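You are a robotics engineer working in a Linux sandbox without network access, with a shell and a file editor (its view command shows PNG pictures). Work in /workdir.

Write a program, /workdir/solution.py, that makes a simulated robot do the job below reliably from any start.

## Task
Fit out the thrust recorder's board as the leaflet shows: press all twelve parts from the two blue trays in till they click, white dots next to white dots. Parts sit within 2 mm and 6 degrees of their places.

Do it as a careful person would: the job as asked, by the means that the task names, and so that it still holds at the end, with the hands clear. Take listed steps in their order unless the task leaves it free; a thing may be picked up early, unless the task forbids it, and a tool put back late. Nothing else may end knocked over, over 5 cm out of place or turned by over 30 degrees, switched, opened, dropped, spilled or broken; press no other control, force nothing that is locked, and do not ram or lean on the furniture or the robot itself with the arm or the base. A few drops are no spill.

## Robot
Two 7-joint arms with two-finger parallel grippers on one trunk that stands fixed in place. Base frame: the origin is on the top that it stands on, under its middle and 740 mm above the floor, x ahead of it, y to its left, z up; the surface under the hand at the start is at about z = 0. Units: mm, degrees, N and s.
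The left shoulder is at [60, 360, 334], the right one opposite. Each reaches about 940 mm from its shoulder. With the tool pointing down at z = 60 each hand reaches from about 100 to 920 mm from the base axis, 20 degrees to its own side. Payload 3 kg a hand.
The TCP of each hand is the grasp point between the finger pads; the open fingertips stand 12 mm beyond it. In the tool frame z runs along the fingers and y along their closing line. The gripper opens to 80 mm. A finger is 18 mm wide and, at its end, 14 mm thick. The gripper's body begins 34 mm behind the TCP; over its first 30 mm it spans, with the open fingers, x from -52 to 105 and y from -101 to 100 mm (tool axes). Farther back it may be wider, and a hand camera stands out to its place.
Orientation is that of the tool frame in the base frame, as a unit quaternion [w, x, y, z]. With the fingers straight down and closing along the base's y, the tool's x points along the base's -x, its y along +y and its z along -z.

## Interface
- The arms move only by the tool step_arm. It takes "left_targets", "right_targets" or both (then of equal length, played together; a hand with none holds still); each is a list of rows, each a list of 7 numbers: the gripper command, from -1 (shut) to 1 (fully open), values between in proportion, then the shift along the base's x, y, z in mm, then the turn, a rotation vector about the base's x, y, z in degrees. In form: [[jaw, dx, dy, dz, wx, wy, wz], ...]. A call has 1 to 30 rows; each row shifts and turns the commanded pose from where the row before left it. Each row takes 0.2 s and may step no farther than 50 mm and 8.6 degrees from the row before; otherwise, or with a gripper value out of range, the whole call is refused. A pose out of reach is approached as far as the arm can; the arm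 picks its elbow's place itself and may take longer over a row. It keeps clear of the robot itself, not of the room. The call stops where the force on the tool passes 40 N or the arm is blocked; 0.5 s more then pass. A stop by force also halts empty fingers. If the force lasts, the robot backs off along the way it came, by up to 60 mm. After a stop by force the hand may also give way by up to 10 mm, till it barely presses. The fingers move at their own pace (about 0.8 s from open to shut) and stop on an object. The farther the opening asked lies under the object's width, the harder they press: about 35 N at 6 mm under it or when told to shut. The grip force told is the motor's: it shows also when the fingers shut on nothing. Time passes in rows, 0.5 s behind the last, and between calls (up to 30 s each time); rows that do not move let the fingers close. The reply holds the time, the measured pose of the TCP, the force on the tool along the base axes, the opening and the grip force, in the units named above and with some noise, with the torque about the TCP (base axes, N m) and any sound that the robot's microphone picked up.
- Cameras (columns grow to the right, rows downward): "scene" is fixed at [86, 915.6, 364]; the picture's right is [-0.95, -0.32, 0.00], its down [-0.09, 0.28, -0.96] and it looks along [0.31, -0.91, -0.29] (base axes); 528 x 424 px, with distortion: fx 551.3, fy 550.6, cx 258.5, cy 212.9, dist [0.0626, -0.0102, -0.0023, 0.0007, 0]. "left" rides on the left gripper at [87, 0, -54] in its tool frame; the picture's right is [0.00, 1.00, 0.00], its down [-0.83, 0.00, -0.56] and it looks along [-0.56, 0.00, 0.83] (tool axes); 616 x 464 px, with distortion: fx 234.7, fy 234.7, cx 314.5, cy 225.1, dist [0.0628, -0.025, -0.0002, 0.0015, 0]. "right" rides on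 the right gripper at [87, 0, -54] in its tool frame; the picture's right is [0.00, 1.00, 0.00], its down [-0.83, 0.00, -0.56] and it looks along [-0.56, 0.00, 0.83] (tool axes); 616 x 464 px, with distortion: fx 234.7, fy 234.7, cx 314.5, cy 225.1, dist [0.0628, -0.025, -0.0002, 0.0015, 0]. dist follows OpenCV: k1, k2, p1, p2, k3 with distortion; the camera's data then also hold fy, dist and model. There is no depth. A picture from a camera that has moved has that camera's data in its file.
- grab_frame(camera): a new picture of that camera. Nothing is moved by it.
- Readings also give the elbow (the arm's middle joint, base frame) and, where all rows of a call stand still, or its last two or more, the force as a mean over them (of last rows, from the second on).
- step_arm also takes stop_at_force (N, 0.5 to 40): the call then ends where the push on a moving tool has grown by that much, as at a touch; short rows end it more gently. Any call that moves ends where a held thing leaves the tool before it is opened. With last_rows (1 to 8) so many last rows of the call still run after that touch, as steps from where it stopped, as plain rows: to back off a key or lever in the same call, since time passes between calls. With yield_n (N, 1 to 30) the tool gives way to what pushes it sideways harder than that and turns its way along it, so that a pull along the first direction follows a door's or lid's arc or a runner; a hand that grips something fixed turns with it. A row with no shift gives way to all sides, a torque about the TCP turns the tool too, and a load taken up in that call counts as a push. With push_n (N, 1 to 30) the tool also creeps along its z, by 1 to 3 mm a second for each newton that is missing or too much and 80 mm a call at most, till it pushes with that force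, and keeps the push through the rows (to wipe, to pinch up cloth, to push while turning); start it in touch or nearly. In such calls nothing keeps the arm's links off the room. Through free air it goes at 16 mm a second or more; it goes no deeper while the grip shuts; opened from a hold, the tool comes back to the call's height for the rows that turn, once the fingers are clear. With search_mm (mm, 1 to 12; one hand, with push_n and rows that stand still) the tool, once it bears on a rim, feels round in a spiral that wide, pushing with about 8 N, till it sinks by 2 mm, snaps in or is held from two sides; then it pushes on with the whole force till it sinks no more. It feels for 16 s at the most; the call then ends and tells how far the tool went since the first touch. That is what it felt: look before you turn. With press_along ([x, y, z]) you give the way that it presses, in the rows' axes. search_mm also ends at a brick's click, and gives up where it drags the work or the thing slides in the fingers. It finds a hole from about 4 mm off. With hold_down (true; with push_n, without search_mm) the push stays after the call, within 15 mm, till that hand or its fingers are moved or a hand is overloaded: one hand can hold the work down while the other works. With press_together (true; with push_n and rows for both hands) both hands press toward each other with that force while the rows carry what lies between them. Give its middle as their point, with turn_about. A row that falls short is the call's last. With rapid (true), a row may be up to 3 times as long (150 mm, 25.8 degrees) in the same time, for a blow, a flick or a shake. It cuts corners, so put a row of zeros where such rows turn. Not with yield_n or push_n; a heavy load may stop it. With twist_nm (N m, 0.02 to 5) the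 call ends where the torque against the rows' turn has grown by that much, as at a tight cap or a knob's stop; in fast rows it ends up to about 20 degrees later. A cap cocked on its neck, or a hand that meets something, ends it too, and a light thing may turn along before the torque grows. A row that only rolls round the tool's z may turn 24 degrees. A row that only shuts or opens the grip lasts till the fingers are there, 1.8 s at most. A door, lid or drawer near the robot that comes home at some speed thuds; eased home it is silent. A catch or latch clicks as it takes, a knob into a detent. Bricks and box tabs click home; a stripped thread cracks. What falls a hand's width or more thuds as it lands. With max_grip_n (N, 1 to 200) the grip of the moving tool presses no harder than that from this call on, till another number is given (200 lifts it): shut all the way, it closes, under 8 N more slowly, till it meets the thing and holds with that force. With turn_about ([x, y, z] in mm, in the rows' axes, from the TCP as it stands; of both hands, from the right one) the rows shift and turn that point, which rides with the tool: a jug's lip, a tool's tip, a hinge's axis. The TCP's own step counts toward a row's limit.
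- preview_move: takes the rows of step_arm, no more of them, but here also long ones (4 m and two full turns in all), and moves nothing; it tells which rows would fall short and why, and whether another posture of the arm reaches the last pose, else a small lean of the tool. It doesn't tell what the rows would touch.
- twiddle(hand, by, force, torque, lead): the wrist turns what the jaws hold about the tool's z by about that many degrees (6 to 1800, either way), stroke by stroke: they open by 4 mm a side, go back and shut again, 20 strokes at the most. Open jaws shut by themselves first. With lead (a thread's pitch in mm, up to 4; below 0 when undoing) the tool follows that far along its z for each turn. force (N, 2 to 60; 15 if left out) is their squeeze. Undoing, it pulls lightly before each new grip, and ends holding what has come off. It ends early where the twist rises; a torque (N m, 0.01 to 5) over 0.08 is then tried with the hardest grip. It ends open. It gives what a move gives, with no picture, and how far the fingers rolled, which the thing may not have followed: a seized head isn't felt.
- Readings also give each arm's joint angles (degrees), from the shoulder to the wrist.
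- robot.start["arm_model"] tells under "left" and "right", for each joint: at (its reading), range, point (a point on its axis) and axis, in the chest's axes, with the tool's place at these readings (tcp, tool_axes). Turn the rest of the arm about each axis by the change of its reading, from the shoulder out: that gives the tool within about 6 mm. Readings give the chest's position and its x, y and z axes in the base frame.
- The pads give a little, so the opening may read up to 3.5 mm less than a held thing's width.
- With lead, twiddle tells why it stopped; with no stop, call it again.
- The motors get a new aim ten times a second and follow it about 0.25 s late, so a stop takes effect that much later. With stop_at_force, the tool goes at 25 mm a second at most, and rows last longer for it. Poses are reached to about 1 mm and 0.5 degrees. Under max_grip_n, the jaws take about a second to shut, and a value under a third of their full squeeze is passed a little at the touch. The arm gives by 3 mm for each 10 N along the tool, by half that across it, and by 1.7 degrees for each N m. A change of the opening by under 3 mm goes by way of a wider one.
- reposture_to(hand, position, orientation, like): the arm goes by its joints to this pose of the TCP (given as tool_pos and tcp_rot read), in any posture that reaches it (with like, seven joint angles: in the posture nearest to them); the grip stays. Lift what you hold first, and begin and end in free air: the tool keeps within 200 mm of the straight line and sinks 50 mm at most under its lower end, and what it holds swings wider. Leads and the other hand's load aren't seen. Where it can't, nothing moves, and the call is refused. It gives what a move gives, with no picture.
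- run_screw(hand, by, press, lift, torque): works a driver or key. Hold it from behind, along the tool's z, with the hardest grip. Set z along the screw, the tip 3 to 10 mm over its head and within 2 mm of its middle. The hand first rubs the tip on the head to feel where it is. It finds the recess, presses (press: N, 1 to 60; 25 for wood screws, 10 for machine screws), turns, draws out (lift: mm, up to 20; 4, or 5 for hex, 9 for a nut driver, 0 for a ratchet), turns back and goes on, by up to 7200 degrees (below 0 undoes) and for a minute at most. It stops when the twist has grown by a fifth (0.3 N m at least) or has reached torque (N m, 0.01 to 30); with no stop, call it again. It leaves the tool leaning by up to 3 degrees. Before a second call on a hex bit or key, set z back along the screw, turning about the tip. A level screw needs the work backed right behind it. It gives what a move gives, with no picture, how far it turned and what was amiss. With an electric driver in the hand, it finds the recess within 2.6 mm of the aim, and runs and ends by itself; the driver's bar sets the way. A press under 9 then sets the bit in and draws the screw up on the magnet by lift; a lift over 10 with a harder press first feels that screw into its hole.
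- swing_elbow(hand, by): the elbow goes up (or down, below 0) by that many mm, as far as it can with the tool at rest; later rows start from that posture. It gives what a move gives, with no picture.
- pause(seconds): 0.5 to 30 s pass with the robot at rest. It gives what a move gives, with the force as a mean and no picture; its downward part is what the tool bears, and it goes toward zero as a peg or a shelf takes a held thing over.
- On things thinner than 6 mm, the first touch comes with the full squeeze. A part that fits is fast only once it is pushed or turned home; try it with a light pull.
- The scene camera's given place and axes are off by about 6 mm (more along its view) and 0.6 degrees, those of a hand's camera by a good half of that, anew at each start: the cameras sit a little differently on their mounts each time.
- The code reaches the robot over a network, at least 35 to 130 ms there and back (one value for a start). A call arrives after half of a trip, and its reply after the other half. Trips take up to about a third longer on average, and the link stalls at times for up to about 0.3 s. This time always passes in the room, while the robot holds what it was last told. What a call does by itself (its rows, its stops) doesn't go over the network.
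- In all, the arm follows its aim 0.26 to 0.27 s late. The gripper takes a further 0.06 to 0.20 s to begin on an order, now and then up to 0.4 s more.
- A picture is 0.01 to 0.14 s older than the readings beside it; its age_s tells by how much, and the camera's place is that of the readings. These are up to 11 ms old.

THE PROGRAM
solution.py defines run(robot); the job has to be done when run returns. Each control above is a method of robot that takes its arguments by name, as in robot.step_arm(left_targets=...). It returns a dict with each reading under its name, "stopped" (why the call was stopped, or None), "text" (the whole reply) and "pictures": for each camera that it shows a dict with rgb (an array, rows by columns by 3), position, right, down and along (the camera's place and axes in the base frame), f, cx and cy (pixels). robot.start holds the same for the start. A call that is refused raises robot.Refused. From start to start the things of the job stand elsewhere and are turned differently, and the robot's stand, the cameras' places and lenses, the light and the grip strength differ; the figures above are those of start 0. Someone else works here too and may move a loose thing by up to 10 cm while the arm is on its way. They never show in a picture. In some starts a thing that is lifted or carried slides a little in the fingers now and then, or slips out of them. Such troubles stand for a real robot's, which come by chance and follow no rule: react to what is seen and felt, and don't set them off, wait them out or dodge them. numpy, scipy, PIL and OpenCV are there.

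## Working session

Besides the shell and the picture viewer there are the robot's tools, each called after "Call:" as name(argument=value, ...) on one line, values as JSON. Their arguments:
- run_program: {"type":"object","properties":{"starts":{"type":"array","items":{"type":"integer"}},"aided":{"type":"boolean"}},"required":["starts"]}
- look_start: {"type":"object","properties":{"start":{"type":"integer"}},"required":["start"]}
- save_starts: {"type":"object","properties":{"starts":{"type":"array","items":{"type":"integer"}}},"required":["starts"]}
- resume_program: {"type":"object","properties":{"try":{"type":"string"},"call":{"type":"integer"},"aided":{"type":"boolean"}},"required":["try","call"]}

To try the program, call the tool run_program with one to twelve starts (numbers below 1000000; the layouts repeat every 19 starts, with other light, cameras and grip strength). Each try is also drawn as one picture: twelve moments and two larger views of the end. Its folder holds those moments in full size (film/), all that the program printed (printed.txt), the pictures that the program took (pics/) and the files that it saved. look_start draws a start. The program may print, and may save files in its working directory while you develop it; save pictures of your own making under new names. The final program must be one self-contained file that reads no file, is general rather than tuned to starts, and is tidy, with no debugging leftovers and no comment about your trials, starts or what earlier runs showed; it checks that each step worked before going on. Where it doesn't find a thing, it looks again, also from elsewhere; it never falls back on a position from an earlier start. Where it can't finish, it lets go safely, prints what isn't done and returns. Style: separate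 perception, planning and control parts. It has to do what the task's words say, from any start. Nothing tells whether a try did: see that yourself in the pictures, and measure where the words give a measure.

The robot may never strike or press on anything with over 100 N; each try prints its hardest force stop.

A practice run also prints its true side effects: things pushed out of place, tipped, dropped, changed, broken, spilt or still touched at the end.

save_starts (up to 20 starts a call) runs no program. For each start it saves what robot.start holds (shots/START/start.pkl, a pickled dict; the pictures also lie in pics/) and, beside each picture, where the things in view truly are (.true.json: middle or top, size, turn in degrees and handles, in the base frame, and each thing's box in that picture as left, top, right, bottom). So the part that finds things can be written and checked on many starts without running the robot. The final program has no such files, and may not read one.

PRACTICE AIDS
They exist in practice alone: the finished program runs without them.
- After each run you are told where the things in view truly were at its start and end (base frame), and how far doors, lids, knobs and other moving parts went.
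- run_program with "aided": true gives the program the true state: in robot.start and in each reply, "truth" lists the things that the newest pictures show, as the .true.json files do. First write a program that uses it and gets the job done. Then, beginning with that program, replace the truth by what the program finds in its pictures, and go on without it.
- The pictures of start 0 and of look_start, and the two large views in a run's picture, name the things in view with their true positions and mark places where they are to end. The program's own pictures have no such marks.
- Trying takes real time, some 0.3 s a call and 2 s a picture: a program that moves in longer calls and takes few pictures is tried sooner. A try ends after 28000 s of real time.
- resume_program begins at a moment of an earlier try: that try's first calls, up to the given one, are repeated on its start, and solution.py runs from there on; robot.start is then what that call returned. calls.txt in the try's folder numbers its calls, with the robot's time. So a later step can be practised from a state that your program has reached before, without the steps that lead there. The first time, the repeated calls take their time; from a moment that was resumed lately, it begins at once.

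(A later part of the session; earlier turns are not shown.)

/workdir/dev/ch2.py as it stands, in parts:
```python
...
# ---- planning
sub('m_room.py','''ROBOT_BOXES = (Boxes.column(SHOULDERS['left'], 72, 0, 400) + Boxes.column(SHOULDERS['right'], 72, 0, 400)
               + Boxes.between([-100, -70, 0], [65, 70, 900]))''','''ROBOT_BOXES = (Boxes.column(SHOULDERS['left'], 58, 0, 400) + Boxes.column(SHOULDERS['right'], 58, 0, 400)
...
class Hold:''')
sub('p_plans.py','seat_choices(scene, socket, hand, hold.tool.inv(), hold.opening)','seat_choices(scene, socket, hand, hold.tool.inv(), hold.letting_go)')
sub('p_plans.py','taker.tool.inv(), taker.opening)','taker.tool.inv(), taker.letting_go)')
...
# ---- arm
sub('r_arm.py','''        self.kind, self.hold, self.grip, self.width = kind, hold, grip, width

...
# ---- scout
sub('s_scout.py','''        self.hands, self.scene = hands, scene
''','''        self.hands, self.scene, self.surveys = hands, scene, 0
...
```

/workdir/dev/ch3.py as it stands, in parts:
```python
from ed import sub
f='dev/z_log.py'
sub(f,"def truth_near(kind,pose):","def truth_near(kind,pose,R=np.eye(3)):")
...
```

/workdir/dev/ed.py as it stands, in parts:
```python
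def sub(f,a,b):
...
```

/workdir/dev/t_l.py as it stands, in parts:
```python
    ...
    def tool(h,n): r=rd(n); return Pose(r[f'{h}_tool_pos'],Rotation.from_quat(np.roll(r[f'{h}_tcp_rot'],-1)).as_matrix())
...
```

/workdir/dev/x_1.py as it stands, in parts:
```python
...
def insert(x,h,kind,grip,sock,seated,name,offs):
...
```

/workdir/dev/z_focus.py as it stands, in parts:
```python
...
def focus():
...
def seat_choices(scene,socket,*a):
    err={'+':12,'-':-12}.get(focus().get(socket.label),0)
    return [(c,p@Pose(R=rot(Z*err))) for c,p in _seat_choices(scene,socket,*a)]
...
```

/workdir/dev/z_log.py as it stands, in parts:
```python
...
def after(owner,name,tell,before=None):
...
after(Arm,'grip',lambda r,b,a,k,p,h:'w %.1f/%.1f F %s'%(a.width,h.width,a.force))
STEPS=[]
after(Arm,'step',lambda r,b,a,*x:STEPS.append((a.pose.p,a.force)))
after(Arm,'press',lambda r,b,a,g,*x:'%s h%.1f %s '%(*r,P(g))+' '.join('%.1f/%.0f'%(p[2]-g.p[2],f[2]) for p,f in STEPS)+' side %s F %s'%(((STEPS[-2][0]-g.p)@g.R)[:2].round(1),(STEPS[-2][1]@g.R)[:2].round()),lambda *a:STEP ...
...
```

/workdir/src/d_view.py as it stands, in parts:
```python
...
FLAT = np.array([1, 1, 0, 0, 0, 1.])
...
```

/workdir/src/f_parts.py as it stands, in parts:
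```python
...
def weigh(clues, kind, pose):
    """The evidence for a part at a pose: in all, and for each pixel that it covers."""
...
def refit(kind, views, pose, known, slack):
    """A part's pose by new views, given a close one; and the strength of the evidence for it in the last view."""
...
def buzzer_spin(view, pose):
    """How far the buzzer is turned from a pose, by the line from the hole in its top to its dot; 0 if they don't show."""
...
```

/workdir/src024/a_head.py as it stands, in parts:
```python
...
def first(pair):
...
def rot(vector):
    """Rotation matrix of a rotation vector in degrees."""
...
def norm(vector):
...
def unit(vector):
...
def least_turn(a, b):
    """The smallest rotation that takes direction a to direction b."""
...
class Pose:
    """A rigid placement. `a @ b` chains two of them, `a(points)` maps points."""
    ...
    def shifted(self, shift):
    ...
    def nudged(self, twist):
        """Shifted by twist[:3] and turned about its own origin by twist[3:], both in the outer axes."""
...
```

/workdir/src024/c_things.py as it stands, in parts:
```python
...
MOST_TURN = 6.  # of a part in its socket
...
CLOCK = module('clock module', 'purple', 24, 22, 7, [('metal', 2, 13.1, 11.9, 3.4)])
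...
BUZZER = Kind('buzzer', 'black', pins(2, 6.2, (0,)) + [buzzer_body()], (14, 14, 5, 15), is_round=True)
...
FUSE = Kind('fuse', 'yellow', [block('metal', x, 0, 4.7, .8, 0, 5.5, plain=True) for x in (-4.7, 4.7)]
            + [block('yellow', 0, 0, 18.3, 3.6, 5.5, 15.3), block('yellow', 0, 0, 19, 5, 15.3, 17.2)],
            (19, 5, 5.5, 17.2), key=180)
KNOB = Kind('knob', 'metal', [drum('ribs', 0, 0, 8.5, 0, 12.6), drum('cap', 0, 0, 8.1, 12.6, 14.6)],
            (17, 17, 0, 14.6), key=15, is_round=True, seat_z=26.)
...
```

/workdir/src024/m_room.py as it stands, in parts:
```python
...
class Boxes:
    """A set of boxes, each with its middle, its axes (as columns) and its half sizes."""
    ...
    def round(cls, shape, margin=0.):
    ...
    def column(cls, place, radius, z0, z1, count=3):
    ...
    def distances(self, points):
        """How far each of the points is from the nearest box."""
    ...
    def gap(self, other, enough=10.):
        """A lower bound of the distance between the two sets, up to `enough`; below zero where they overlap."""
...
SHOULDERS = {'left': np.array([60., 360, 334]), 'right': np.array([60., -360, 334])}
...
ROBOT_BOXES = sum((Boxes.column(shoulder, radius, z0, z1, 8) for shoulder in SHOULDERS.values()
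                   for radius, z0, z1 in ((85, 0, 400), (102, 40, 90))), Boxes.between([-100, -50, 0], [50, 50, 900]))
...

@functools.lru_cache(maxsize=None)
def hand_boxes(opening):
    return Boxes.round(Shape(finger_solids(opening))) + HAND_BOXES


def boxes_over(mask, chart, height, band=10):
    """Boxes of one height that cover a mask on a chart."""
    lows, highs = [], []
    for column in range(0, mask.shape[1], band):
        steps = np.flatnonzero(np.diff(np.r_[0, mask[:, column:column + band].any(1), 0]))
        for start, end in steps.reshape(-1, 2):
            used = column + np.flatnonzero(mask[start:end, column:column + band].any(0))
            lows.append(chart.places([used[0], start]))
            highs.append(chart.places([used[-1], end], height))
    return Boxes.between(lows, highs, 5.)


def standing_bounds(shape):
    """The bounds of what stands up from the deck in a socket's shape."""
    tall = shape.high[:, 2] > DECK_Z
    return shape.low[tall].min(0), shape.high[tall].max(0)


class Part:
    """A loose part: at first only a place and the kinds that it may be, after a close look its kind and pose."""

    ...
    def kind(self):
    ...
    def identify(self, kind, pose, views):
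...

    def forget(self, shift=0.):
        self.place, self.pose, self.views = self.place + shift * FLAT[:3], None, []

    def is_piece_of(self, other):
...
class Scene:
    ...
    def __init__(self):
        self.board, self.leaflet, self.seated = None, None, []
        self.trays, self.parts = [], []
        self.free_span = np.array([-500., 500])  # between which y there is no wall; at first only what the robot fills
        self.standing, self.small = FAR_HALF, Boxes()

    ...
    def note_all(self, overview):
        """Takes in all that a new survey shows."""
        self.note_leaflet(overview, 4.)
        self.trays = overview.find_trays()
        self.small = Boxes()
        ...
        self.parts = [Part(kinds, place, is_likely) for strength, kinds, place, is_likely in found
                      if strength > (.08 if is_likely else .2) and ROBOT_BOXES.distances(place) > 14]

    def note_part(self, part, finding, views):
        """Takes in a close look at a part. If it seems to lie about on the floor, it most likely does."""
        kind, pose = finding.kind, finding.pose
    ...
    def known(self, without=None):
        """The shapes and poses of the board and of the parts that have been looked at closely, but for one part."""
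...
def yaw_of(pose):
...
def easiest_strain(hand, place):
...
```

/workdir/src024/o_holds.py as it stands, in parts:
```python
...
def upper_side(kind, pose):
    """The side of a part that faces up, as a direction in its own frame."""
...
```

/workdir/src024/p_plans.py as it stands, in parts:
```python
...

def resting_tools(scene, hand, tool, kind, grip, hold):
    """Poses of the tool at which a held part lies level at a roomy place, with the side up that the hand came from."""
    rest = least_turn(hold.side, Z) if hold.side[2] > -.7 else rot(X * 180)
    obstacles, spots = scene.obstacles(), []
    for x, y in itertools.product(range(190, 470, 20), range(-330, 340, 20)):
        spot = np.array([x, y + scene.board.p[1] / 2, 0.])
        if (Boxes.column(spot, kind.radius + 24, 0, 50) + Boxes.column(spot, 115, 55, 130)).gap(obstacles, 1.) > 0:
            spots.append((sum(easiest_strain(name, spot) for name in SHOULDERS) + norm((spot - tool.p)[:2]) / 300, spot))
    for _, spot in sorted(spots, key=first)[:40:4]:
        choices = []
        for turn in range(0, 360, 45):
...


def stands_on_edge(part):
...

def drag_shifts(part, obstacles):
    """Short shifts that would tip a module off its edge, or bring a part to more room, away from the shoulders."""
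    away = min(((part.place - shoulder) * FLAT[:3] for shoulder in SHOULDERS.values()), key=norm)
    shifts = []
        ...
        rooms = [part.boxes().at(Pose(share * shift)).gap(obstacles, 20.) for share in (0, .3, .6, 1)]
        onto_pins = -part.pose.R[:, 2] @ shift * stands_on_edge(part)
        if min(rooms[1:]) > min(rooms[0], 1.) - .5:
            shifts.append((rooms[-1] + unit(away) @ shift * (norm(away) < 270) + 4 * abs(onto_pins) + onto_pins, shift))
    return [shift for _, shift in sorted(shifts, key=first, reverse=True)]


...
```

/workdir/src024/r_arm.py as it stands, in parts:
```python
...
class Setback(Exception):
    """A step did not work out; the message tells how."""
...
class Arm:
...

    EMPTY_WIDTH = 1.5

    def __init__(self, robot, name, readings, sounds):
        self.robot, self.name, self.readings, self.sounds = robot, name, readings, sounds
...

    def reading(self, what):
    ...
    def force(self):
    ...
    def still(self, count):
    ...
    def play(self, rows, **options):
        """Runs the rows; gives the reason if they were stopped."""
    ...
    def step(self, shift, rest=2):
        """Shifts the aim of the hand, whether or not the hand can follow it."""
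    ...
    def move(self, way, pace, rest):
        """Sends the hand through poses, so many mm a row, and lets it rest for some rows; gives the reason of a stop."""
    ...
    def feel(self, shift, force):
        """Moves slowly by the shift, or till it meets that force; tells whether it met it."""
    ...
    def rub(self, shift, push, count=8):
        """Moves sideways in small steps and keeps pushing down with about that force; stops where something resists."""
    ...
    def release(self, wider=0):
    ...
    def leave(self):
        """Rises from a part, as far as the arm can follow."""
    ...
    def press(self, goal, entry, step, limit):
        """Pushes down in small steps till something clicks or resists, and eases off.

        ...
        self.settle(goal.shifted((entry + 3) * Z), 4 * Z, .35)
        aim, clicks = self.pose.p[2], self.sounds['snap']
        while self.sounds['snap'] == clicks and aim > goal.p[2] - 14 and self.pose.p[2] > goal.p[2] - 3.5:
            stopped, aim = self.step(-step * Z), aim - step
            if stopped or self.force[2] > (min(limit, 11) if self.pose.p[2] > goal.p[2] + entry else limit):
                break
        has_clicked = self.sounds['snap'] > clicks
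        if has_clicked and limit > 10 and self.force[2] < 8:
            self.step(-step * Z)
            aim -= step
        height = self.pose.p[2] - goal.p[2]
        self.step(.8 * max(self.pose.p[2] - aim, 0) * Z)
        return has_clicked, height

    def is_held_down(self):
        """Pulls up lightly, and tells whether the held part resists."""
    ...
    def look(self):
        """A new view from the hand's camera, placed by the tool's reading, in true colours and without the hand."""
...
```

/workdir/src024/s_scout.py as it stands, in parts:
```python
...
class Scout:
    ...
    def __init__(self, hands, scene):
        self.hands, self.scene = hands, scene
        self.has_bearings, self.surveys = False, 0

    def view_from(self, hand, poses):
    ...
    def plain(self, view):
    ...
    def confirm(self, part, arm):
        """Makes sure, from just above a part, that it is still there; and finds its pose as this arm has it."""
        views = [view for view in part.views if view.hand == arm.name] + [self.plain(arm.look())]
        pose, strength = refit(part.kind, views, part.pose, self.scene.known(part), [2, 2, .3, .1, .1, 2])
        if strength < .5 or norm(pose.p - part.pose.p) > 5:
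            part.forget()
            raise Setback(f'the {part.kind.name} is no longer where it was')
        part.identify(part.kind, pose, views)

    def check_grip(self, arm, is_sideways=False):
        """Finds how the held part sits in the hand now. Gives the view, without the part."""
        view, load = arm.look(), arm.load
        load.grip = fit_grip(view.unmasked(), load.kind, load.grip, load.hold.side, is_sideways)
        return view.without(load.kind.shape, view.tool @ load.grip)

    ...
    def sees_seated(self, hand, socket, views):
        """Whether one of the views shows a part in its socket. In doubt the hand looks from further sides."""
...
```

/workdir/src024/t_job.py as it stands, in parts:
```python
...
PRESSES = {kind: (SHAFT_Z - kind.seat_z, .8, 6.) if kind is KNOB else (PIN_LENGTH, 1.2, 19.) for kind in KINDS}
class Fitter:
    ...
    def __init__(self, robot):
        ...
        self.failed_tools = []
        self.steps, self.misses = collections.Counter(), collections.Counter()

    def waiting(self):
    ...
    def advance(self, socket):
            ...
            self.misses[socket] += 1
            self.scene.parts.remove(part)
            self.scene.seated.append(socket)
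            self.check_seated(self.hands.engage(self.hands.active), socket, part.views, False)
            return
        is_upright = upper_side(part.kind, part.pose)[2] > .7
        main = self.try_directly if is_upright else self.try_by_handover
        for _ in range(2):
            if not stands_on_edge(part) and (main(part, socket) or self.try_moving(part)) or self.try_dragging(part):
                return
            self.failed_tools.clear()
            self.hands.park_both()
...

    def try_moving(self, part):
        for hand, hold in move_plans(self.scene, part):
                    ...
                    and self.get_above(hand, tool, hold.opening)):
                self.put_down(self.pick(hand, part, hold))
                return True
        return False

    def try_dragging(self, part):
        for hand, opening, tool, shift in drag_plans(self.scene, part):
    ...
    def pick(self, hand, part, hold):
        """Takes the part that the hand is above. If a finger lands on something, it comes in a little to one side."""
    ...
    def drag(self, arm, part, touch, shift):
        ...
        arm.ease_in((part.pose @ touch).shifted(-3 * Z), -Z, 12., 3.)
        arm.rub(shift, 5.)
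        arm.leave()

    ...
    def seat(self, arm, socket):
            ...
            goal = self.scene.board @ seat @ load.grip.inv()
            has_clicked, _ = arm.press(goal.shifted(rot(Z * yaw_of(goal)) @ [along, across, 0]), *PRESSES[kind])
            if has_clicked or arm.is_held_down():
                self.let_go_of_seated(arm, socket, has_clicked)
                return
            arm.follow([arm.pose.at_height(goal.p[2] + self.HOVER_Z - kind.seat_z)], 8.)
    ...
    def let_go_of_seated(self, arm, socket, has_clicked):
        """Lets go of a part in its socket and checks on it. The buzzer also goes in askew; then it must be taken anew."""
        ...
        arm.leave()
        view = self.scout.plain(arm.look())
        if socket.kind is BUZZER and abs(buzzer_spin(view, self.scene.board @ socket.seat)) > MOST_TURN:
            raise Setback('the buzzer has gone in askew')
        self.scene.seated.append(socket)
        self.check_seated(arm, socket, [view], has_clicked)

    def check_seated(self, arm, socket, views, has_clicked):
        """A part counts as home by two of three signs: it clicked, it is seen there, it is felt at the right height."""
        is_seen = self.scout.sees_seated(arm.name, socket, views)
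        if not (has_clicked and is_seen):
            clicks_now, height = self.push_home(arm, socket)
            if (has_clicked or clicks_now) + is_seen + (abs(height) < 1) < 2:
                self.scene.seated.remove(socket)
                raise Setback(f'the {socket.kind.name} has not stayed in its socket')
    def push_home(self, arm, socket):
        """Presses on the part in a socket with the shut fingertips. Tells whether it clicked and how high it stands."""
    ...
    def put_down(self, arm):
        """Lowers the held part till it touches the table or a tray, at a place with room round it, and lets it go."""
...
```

View /workdir/dev/v.png

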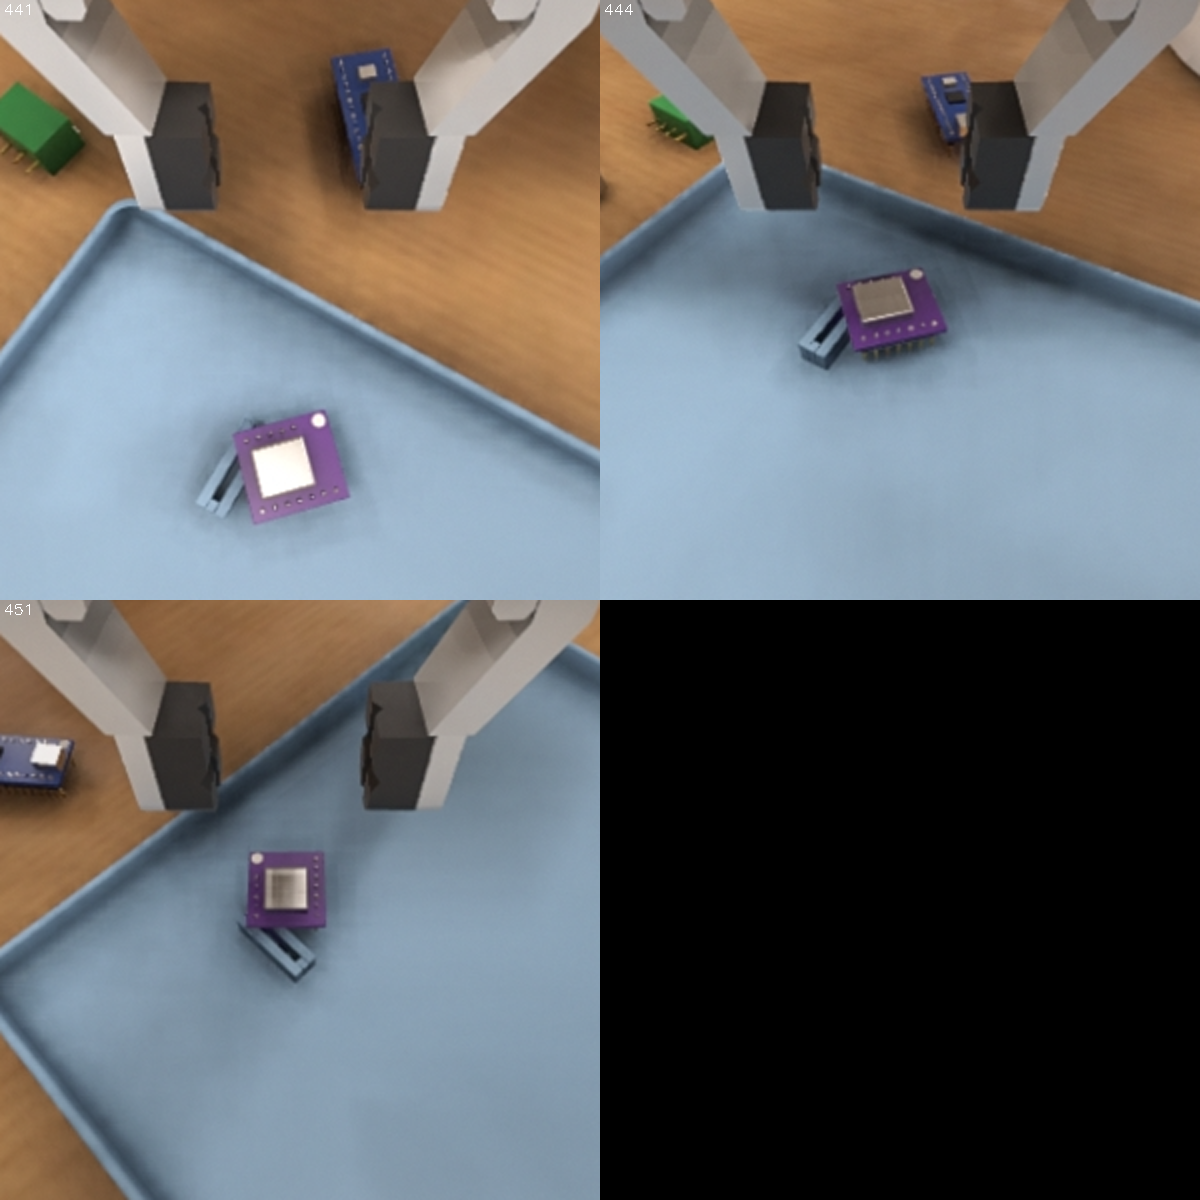

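```bash
cd /workdir/dev; cat > e2.py <<'E'
from ed import sub
# press: ease off by the force that is felt
sub('r_arm.py','''        aim, clicks = self.pose.p[2], self.sounds['snap']
        while self.sounds['snap'] == clicks and aim > goal.p[2] - 14 and self.pose.p[2] > goal.p[2] - 3.5:
            stopped, aim = self.step(-step * Z), aim - step
            if stopped or self.force[2] > (min(limit, 11) if self.pose.p[2] > goal.p[2] + entry else limit):
                break
        has_clicked = self.sounds['snap'] > clicks
        if has_clicked and limit > 10 and self.force[2] < 8:
            self.step(-step * Z)
            aim -= step
        height = self.pose.p[2] - goal.p[2]
        self.step(.8 * max(self.pose.p[2] - aim, 0) * Z)
        return has_clicked, height
''','''        clicks = self.sounds['snap']
        for _ in range(int((entry + 17) / step)):
            stopped, height = self.step(-step * Z), self.pose.p[2] - goal.p[2]
            is_blocked = stopped or self.force[2] > (min(limit, 11) if height > entry else limit)
            if is_blocked or self.sounds['snap'] > clicks or height < -3.5:
                break
        if self.sounds['snap'] > clicks and limit > 10 and self.force[2] < 8:
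            self.step(-step * Z)
        height = self.pose.p[2] - goal.p[2]
        self.step(self.GIVE * max(self.force[2] - 1.5, 0) * Z)
        return self.sounds['snap'] > clicks, height
''')
sub('r_arm.py','''    EMPTY_WIDTH = 1.5
''','''    EMPTY_WIDTH = 1.5
    GIVE = .27  # mm for each newton along the tool
''')
sub('r_arm.py','''    def is_held_down(self):''','''    def weigh(self):
        self.play(self.still(4))
        return -self.reading('mean force')[2]

    def lift_free(self):
        """Lifts the held part a little. Its pins may be wedged in a tray; then it is rocked till the tray drops off."""
        start = self.pose
        self.step(9 * Z, 1)
        lifted = self.pose
        for axis in itertools.islice(itertools.cycle(start.R.T), 30):
            if self.weigh() < .7:
                return True
            self.rock(lifted, axis)
        self.feel(start.p - self.pose.p, 3.)
        return False

    def rock(self, lifted, axis):
        self.move([lifted.nudged(np.r_[0, 0, 0, turn * axis]) for turn in (6, -6, 6, -6, 0)], 10., 0)

    def is_held_down(self):''')
sub('t_job.py','''                self.scene.parts.remove(part)
                self.failed_tools.pop()
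                arm.leave()
''','''                if not arm.lift_free():
                    arm.release(2)
                    raise Setback(f'the {part.kind.name} is stuck to something')
                self.scene.parts.remove(part)
                self.failed_tools.pop()
                arm.leave()
''')
# seating
sub('t_job.py','''            has_clicked, _ = arm.press(goal.shifted(rot(Z * yaw_of(goal)) @ [along, across, 0]), *PRESSES[kind])
            if has_clicked or arm.is_held_down():
                self.let_go_of_seated(arm, socket, has_clicked)
''','''            has_clicked, height = arm.press(goal.shifted(rot(Z * yaw_of(goal)) @ [along, across, 0]), *PRESSES[kind])
            if has_clicked or arm.is_held_down():
                self.let_go_of_seated(arm, socket, has_clicked and height < 2.5)
''')
sub('t_job.py','''        view = self.scout.plain(arm.look())
        if socket.kind is BUZZER and abs(buzzer_spin(view, self.scene.board @ socket.seat)) > MOST_TURN:
            raise Setback('the buzzer has gone in askew')
        self.scene.seated.append(socket)
        self.check_seated(arm, socket, [view], has_clicked)

    def check_seated(self, arm, socket, views, has_clicked):
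        """A part counts as home by two of three signs: it clicked, it is seen there, it is felt at the right height."""
        is_seen = self.scout.sees_seated(arm.name, socket, views)
        if not (has_clicked and is_seen):
            clicks_now, height = self.push_home(arm, socket)
            if (has_clicked or clicks_now) + is_seen + (abs(height) < 1) < 2:
''','''        self.scene.tried.add(socket)
        view, seat = self.scout.plain(arm.look()), self.scene.board @ socket.seat
        spin = buzzer_spin(view, seat) if socket.kind is BUZZER else 0
        if abs(spin) > MOST_TURN:
            print('the buzzer has gone in askew and is taken out again')
            self.scene.parts.insert(0, Part((BUZZER,), seat.p))
            self.scene.parts[0].identify(BUZZER, seat @ Pose(R=rot(Z * spin)), [view])
        else:
            self.scene.seated.append(socket)
            self.check_seated(arm, socket, [view], has_clicked)

    def check_seated(self, arm, socket, views, has_clicked):
        """A part counts as home by two of three signs: it clicked, it is seen there, it is felt at the right height.

        The knob is bright metal on bright metal and is not to be pressed without need, so its click is enough.
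        """
        is_seen = has_clicked and socket.kind is KNOB or self.scout.sees_seated(arm.name, socket, views)
        if not (has_clicked and is_seen):
            clicks_now, height = self.push_home(arm, socket)
            is_felt = -1.8 < height < 1
            if (has_clicked or clicks_now) + (is_seen or is_felt and socket.kind is KNOB) + is_felt < 2:
''')
sub('m_room.py','''        self.trays, self.parts = [], []
''','''        self.trays, self.parts = [], []
        self.tried = set()  # the sockets at which a part has been let go
''')
sub('m_room.py','''                      if strength > (.08 if is_likely else .2) and ROBOT_BOXES.distances(place) > 14]
''','''                      if strength > (.08 if is_likely else .2) and ROBOT_BOXES.distances(place) > 14]
        self.parts += [Part((socket.kind,), (self.board @ socket.seat)(socket.kind.shape.middle), False)
                       for socket in self.tried if socket not in self.seated]
''')
sub('m_room.py','''    def forget(self, shift=0.):
        self.place, self.pose, self.views = self.place + shift * FLAT[:3], None, []
''','''    def forget(self):
        self.pose, self.views = None, []
''')
# confirm
sub('s_scout.py','''        """Makes sure, from just above a part, that it is still there; and finds its pose as this arm has it."""
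        views = [view for view in part.views if view.hand == arm.name] + [self.plain(arm.look())]
        pose, strength = refit(part.kind, views, part.pose, self.scene.known(part), [2, 2, .3, .1, .1, 2])
        if strength < .5 or norm(pose.p - part.pose.p) > 5:
            part.forget()
            raise Setback(f'the {part.kind.name} is no longer where it was')
        part.identify(part.kind, pose, views)
''','''        """Makes sure, from just above a part, that it is still there; and finds its pose as this arm has it.

        A part that was missed like this before, and then was found at the same place again, is only hidden from here.
        """
        views = [view for view in part.views if view.hand == arm.name] + [self.plain(arm.look())]
        pose, strength = refit(part.kind, views, part.pose, self.scene.known(part), [2, 2, .3, .1, .1, 2])
        if strength > .5 and norm(pose.p - part.pose.p) < 5:
            part.identify(part.kind, pose, views)
        elif all(norm(part.place - place) > 3 for place in self.missed_at):
            self.missed_at.append(part.place)
            part.forget()
            raise Setback(f'the {part.kind.name} is not seen where it was')
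''')
sub('s_scout.py','''        self.has_bearings, self.surveys = False, 0
''','''        self.has_bearings, self.surveys, self.missed_at = False, 0, []
''')
# room to put down
sub('p_plans.py','''def resting_tools(scene, hand, tool, kind, grip, hold):
    """Poses of the tool at which a held part lies level at a roomy place, with the side up that the hand came from."""
    rest = least_turn(hold.side, Z) if hold.side[2] > -.7 else rot(X * 180)
    obstacles, spots = scene.obstacles(), []
    for x, y in itertools.product(range(190, 470, 20), range(-330, 340, 20)):
        spot = np.array([x, y + scene.board.p[1] / 2, 0.])
        if (Boxes.column(spot, kind.radius + 24, 0, 50) + Boxes.column(spot, 115, 55, 130)).gap(obstacles, 1.) > 0:
            spots.append((sum(easiest_strain(name, spot) for name in SHOULDERS) + norm((spot - tool.p)[:2]) / 300, spot))
    for _, spot in sorted(spots, key=first)[:40:4]:
''','''@functools.lru_cache(maxsize=None)
def table_spots():
    """Places on the table, each with how awkward it is for the two arms."""
    spots = [np.array([x, y, 0.]) for x, y in itertools.product(range(170, 530, 20), range(-460, 470, 20))]
    return [(sum(easiest_strain(hand, spot) for hand in SHOULDERS), spot) for spot in spots]


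def free_spots(obstacles, radius, near):
    """Places, some way apart, where a part of that radius leaves room for fingers and hand; the handiest first."""
    choices = [(cost + norm((spot - near)[:2]) / 300 + more, spot, beside, above) for cost, spot in table_spots()
               for more, beside, above in ((0, 24, 115), (2.5, 17, 90), (5, 9, 60))]
    taken = []
    for _, spot, beside, above in sorted(choices, key=first):
        if all(norm(spot - other) > 30 for other in taken):
            if (Boxes.column(spot, radius + beside, 0, 50) + Boxes.column(spot, above, 55, 130)).gap(obstacles, 1.) > 0:
                taken.append(spot)
                yield spot


def resting_tools(scene, hand, tool, kind, grip, hold):
    """Poses of the tool at which a held part lies level at a roomy place, with the side up that the hand came from."""
    rest = least_turn(hold.side, Z) if hold.side[2] > -.7 else rot(X * 180)
    obstacles = scene.obstacles()
    for spot in itertools.islice(free_spots(obstacles, kind.radius, tool.p), 25):
''')
# tipping
sub('p_plans.py','''def drag_shifts(part, obstacles):
    """Short shifts that would tip a module off its edge, or bring a part to more room, away from the shoulders."""
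''','''def stands_on_end(part):
    return part.kind is FUSE and abs(part.pose.R[2, 0]) > .7


def drag_shifts(part, obstacles):
    """Short shifts that would tip a part off its edge or end, or else bring it to more room, away from the shoulders."""
''')
sub('p_plans.py','''        onto_pins = -part.pose.R[:, 2] @ shift * stands_on_edge(part)
        if min(rooms[1:]) > min(rooms[0], 1.) - .5:
            shifts.append((rooms[-1] + unit(away) @ shift * (norm(away) < 270) + 4 * abs(onto_pins) + onto_pins, shift))
''','''        onto_pins = -part.pose.R[:, 2] @ shift * stands_on_edge(part)
        tipping = 4 * abs(onto_pins) + onto_pins + 4 * abs(part.pose.R[:, 1] @ shift) * stands_on_end(part)
        if min(rooms[1:]) > min(rooms[0], 1.) - .5:
            shifts.append((rooms[-1] + unit(away) @ shift * (norm(away) < 270) + tipping, shift))
''')
sub('t_job.py','''        is_upright = upper_side(part.kind, part.pose)[2] > .7
        main = self.try_directly if is_upright else self.try_by_handover
        for _ in range(2):
            if not stands_on_edge(part) and (main(part, socket) or self.try_moving(part)) or self.try_dragging(part):
                return
''','''        if stands_on_edge(part):
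            ways = [self.try_dragging]
        elif upper_side(part.kind, part.pose)[2] > .7:
            ways = [self.try_directly, self.try_moving, self.try_dragging]
        elif stands_on_end(part) and self.moves[socket]:
            ways = [self.try_by_handover, self.try_dragging, self.try_moving]
        else:
            ways = [self.try_by_handover, self.try_moving, self.try_dragging]
        for _ in range(2):
            if any(way(part, socket) for way in ways):
                return
''')
sub('t_job.py','def try_moving(self, part):','def try_moving(self, part, socket):')
sub('t_job.py','''                self.put_down(self.pick(hand, part, hold))
''','''                self.put_down(self.pick(hand, part, hold))
                self.moves[socket] += 1
''')
sub('t_job.py','def try_dragging(self, part):','def try_dragging(self, part, _):')
sub('t_job.py','''        self.steps, self.misses = collections.Counter(), collections.Counter()
''','''        self.steps, self.misses, self.moves = (collections.Counter() for _ in range(3))
''')
sub('t_job.py','''        arm.rub(shift, 5.)
''','''        arm.rub(shift, 2. if stands_on_end(part) else 5.)
''')
E
python3 e2.py; cd ..; dev/mk.sh; grep -n "forget(" src/*; grep -h " press True" runs/023*/log.txt | cut -c1-200 | sed -n '1~9p'; sed -n 1,60p dev/mock.py
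```

```text
2825 solution.py
src/m_room.py:112:    def forget(self):
src/s_scout.py:166:            part.forget()
 175 press True h1.7 [398.9  72.4  36.8] y-91 t12 6.2/1 5.3/3 5.3/4 4.1/6 3.7/7 3.6/10 3.5/11 1.7/11 1.7/3 side [-0.1  0.1] F [5. 5.] 
 878 press True h0.7 [353.1 -67.9  45.1] y-180 t0 6.9/1 6.1/1 5.5/3 4.6/4 4.4/5 3.8/6 3.1/7 2.6/10 1.0/7 0.7/9 0.7/2 side [-0.4  0.3] F [ 1. -3.] 
1341 press True h-0.1 [ 341.7 -102.3   40.3] y-83 t0 6.7/0 5.6/1 4.7/3 4.3/6 3.6/5 3.3/7 3.2/13 -0.1/9 -0.1/6 side [-0.6 -0.2] F [ 3. -1.] 
 989 press True h-0.5 [365.  -23.2  43.9] y-182 t0 7.2/1 6.1/0 5.2/2 4.8/2 3.8/4 2.9/6 2.3/8 2.1/8 0.1/7 -0.5/10 -0.5/3 side [0.1 0.2] F [-3. -2.] 
 203 press True h0.5 [358.9 154.4  37. ] y-91 t0 6.3/0 5.6/2 4.7/4 4.1/6 3.6/6 3.5/10 1.0/6 0.5/10 0.5/0 side [-0.2 -0. ] F [-1.  1.] 
 210 press True h0.3 [422.1 -36.4  37. ] y-267 t0 6.6/1 6.0/1 5.3/3 4.8/4 3.9/6 3.3/7 2.6/8 1.1/7 0.3/8 0.3/1 side [-0.2  0.1] F [-1.  3.] 
 906 press True h0.4 [ 339.7 -136.6   45.5] y-176 t0 7.1/1 5.7/1 5.2/3 4.6/4 4.4/6 3.7/6 2.8/8 2.5/9 0.5/8 0.4/10 0.4/2 side [-0.1  0.7] F [-3. -2.] 
 581 press True h0.4 [281.7 -40.   37.4] y-134 t0 7.5/-0 6.6/-0 5.5/-1 4.0/0 2.8/-1 1.6/0 0.6/1 0.4/-0 0.4/-1 side [-0.3  0.1] F [-2. -2.] 
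 391 press True h0.5 [316.1 116.1  37.1] y0 t0 6.3/2 5.0/3 4.6/4 4.3/4 3.7/6 3.5/9 3.2/10 0.5/6 0.5/10 0.5/5 side [0.3 0.3] F [ 2. -3.] 
 271 press True h0.3 [348.6 124.8  36.8] y-267 t0 7.3/1 6.2/1 5.0/2 4.5/4 4.2/6 2.8/7 2.3/9 2.2/9 0.3/8 0.3/5 side [-0.8  0.2] F [0. 0.] 
1073 press True h0.8 [266.   25.   44.5] y-176 t0 5.7/1 5.2/2 4.5/4 4.0/5 3.2/7 2.5/10 0.8/9 0.8/4 side [-0.  -0.8] F [-5.  2.] 
 662 press True h0.5 [282.1 -35.1  37. ] y-129 t0 7.6/1 6.7/-0 4.5/0 3.4/1 2.4/0 1.6/1 0.5/0 0.5/6 0.5/3 side [-0.   0.3] F [0. 2.] 
"""the whole job on a kinematic mock with true perception"""
import lib,time,traceback
from bench import *
np.set_printoptions(precision=0,suppress=True,linewidth=200)
V=os.environ.get('V')
class Mock:
    class Refused(Exception): pass
    def __init__(s,n):
        s.start=load(f'/workdir/shots/{n}/start.pkl'); st=s.start; chest=Pose(st['chest position'],np.transpose(st['chest axes']))
        s.L={h:Linkage(st['arm_model'][h],chest) for h in SHOULDERS}; s.q={h:np.array(st[f'{h}_joint angles']) for h in s.L}; s.w={h:80 for h in s.L}; s.held={h:0 for h in s.L}
        s.t=0; s.count=collections.Counter(); s.world,_=scene_of(n); s.least=99; s.awk=0; s.worst=''
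    def reply(s):
        r={'stopped':None,'text':'','t':s.t}
        for h in s.L:
            p=s.L[h].tools(s.q[h])[0]; r.update({f'{h}_tool_pos':p.p,f'{h}_tcp_rot':np.roll(Rotation.from_matrix(p.R).as_quat(),1),f'{h}_joint angles':s.q[h],f'{h}_gripper_width':s.w[h],f'{h}_ft_force':np.zeros(3)})
        return r
    def run(s,k):
        key=[x for x in k if x.endswith('targets')][0]; h=key[:-8]; L=s.L[h]; q=s.q[h]; pose=L.tools(q)[0]; ok=True; Q=[]
        for row in k[key]:
            goal=pose.nudged(np.array(row[1:]))
            for p in straight(pose,[goal],15,4):
                n,there=L.solve(q,p,3)
                if there[0] and L.play(n)[0]>0: q=n[0]
                else: ok=False
                Q.append(q)
            pose=goal
        return h,np.array(Q),ok,k[key]
    def watch(s,h,Q):
        b=s.L[h].balls(Q); y=s.world.leaflet.p[1]; room=b[...,1].min()-65-(y-750)
        s.least=min(s.least,room); s.awk=max(s.awk,s.L[h].awkwardness(Q[-1:])[0])
    def step_arm(s,**k):
        h,Q,ok,rows=s.run(k); s.q[h]=Q[-1]; s.t+=.2*len(rows)+.5; s.w[h]=max((rows[-1][0]+1)*40,s.held[h]); s.count['step']+=1; s.watch(h,Q); return s.reply()
    def preview_move(s,**k):
        s.count['pv']+=1; ok=s.run(k)[2]; s.count['pvno']+=not ok; return {'text':'every row' if ok else 'short'}
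    def reposture_to(s,hand,position,orientation,like):
        s.watch(hand,np.linspace(s.q[hand],like,20)); s.t+=.8+abs(like-s.q[hand]).max()/42; s.q[hand]=np.array(like); s.count['swing']+=1; return s.reply()
class Seen:
    def __init__(s,a): s.hand=a.name; s.camera=a.pose@a.eye
    def unmasked(s): return s
def say(*a): OUT.append(' '.join(map(str,a))); V and print(OUT[-1],flush=True)
def true_part(place,kinds): return min((p for p in M.world.parts if p.kind in kinds),key=lambda p:norm(p.place-place))
Arm.look=lambda a:(M.count.update(['look']),Seen(a))[1]
Scout.plain=lambda s,v:v; Scout.follow_board=lambda s,v:True; Scout.confirm=lambda *a:None; Scout.check_grip=lambda s,a,*x:Seen(a); Scout.sees_seated=lambda *a:True
def spot(s,v): s.scene.board=M.world.board; return len(v)>0
Scout.spot_board=spot
def leaf(s,o,m):
    s.leaflet=M.world.leaflet; s.standing=Boxes.round(LEAFLET,m).at(s.leaflet@LEAFLET_LEAN)+Boxes.between([LEAFLET_DEPTH+15,-2000,0],[600,2000,2000]).at(s.leaflet)
def all_(s,o):
    w=M.world; s.standing,s.small,s.trays=w.standing,w.small,w.trays; s.note_room(*w.free_span); s.parts=[Part((p.kind,),p.place) for p in w.parts]
    if len(o)<8: say('survey',len(o))
Scene.note_leaflet=leaf; Scene.note_all=all_; lib.Overview=lambda v,b:v
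def cal(v,e,b):
    if len(v)<6: say('calib',len(v))
    return e,M.world.board,1
lib.calibrate=cal
def rec(kinds,views,place,*a): p=true_part(place,kinds); return Finding(p.kind,p.pose,4,.3)
lib.buzzer_spin=lambda *a:0; lib.recognise=rec; lib.fit_offered=lambda k,g,v,p:(p,Pose(),999)
_fh=Scout.feel_table_height; Scout.feel_table_height=lambda s,a:0*_fh(s,a)
_grip=Arm.grip
def grip(a,kind,pose,hold):
```

```bash
cd /workdir/dev; cat > e3.py <<'E'
from ed import sub
sub('r_arm.py','''        for axis in itertools.islice(itertools.cycle(start.R.T), 30):
            if self.weigh() < .7:
                return True
            self.rock(lifted, axis)
        self.feel(start.p - self.pose.p, 3.)
        return False

    def rock(self, lifted, axis):
        self.move([lifted.nudged(np.r_[0, 0, 0, turn * axis]) for turn in (6, -6, 6, -6, 0)], 10., 0)
''','''        for angle, axis in itertools.product(range(4, 15), start.R.T):
            if self.weigh() < .7:
                return True
            self.move([lifted.nudged(np.r_[0, 0, 0, sign * angle * axis]) for sign in (1, 1, -1, -1, 0)], 10., 0)
        self.feel(start.p - self.pose.p, 3.)
        return False
''')
sub('dev/mock.py',"f'{h}_ft_force':np.zeros(3)}","f'{h}_ft_force':np.zeros(3),f'{h}_mean force':np.zeros(3)}")
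sub('dev/z_log.py',"STEPS=[]\n","""STEPS=[]; W=[]
after(Arm,'weigh',lambda r,b,a:W.append(r))
after(Arm,'lift_free',lambda r,b,a:'%s %s w %.1f'%(r,np.round(W,1),a.width),lambda *a:W.clear())
""")
s=open('z_focus.py').read()
import re
s=re.sub(r"FOCUS=\{.*\}\n","FOCUS={4:'CLOCK',10:'FUSE MOTOR',6:'FUSE',9:'FUSE MENU',3:'BUZZER- FUSE',2:'CURRENT/ FUSE',13:'MOTOR POWER',12:'CPU/ MENU',14:'BUZZER+ CLOCK/'}\n",s)
s=s.replace("err={'+':12,'-':-12}.get(focus().get(socket.label),0)","err={'+':12,'-':-12}.get(focus().get(socket.label),0)*(socket not in scene.tried)")
s+='''_hp=handover_plans
def handover_plans(scene,part,socket): return [] if stands_on_end(part) else _hp(scene,part,socket)
'''
open('z_focus.py','w').write(s)
E
python3 e3.py; export OMP_NUM_THREADS=1; (time ONLY=FUSE,CLOCK python3 mock.py 6 9 ) 2>&1 | tail -12; cd ..; dev/mk.sh dev/z_log.py dev/z_focus.py
```

```text
6 t349 cpu22 step147 swing104 pv124 pvno0 no19 look92 wall99 awk4.1 | FUSE: no fuse is to be seen x4 | all twelve parts are in
9 t437 cpu36 step196 swing122 pv148 pvno0 no0 look104 wall99 awk5.2 | FUSE: no fuse is to be seen x4 | drag cloc [169. 279.] l t57 | moved cloc l t45 | all twelve parts are in

real	1m1.027s
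user	0m59.445s
sys	0m0.319s
2949 solution.py
```

```bash
cd /workdir/dev; export OMP_NUM_THREADS=1; sed -n 60,100p mock.py | cut -c1-260; V=1 ONLY=FUSE python3 mock.py 6 2>&1 | tail
```

```text
def grip(a,kind,pose,hold):
    M.held[a.name]=hold.width-1; _grip(a,kind,pose,hold)
    if pose.p[2]<60: M.world.parts.remove(true_part(pose.p,(kind,)))
Arm.grip=grip
_rel=Arm.release
def rel(a,w=0):
    l=a.load; M.held[a.name]=0; _rel(a,w)
    if w==2:
        p=a.pose@l.grip; p=p.shifted(Z*(M.world.floor_at(p.p)-lowest(l.kind,p))); part=Part((l.kind,),p.p); part.identify(l.kind,p,[]); M.world.parts.append(part); say('moved',l.kind.name[:4],a.name[0],'t%.0f'%angle_between(-a.pose.R[:,2],Z))
Arm.release=rel
def press(a,goal,*x): a.follow([goal]); return True,0
Arm.press=press
_drag=Fitter.drag
def drag(s,arm,part,touch,shift):
    _drag(s,arm,part,touch,shift); p=true_part(part.place,part.kinds); p.identify(p.kind,p.pose.shifted(shift*.9),[]); say('drag',p.kind.name[:4],p.place[:2],arm.name[0],'t%.0f'%angle_between(-(part.pose@touch).R[:,2],Z))
Fitter.drag=drag
_tt=Hands.try_travel
def tt(s,a,g,*x,**k):
    r=_tt(s,a,g,*x,**k); M.count['no']+=not r
    if V and not r: print('   no',a.name,g.p,sys._getframe(1).f_code.co_name,sys._getframe(2).f_code.co_name)
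    return r
Hands.try_travel=tt
_th=Hands.try_hop
def th(s,a,g,*x,room=0.):
    r=_th(s,a,g,*x,room=room)
    if not r and room:
        nv=s.navigator(a); o=s.arms[other_hand(a.name)]
        say('nohop',a.name,g.p,'q',a.posture,'gap %.1f'%a.body.at(g).gap(nv.obstacles),'through',nv.hand_gets_through(a.pose,[g]),'marg',list(nv.margins(a.posture[None])[0].round(2)),'->',list(nv.margins(a.linkage.solve(a.posture,g,9)[0])[0].round(2)))
    return r
Hands.try_hop=th
ONLY=os.environ.get('ONLY')
_ca=Arm.check_arrival
def ca(a,p):
    try: _ca(a,p)
    except Setback:
        say('MISS',a.posture,a.pose.twist_to(p),[f.name for f in traceback.extract_stack()[-6:-1]]); raise
Arm.check_arrival=ca
lib.print=say; Fitter.waiting=lambda s:[k for k in SOCKETS if k not in s.scene.seated and s.steps[k.label]<int(os.environ.get('N',5)) and (not ONLY or k.label in ONLY)]
for n in map(int,sys.argv[1:]):
    M=Mock(n); OUT=[]; t=time.process_time()
    try: lib.run(M)
   no left [432. 110. 247.] view_from views_from_above
   no left [432. 280. 247.] view_from views_from_above
   no left [432. 450. 247.] view_from views_from_above
   no right [432. -30. 247.] view_from views_from_above
   no right [ 432. -200.  247.] view_from views_from_above
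   no right [ 432. -370.  247.] view_from views_from_above
FUSE: no fuse is to be seen
   no right [432.  40. 247.] view_from views_of_board
all twelve parts are in
6 t312 cpu14 step129 swing101 pv117 pvno0 no19 look89 wall99 awk4.1 | FUSE: no fuse is to be seen x4 | all twelve parts are in
```

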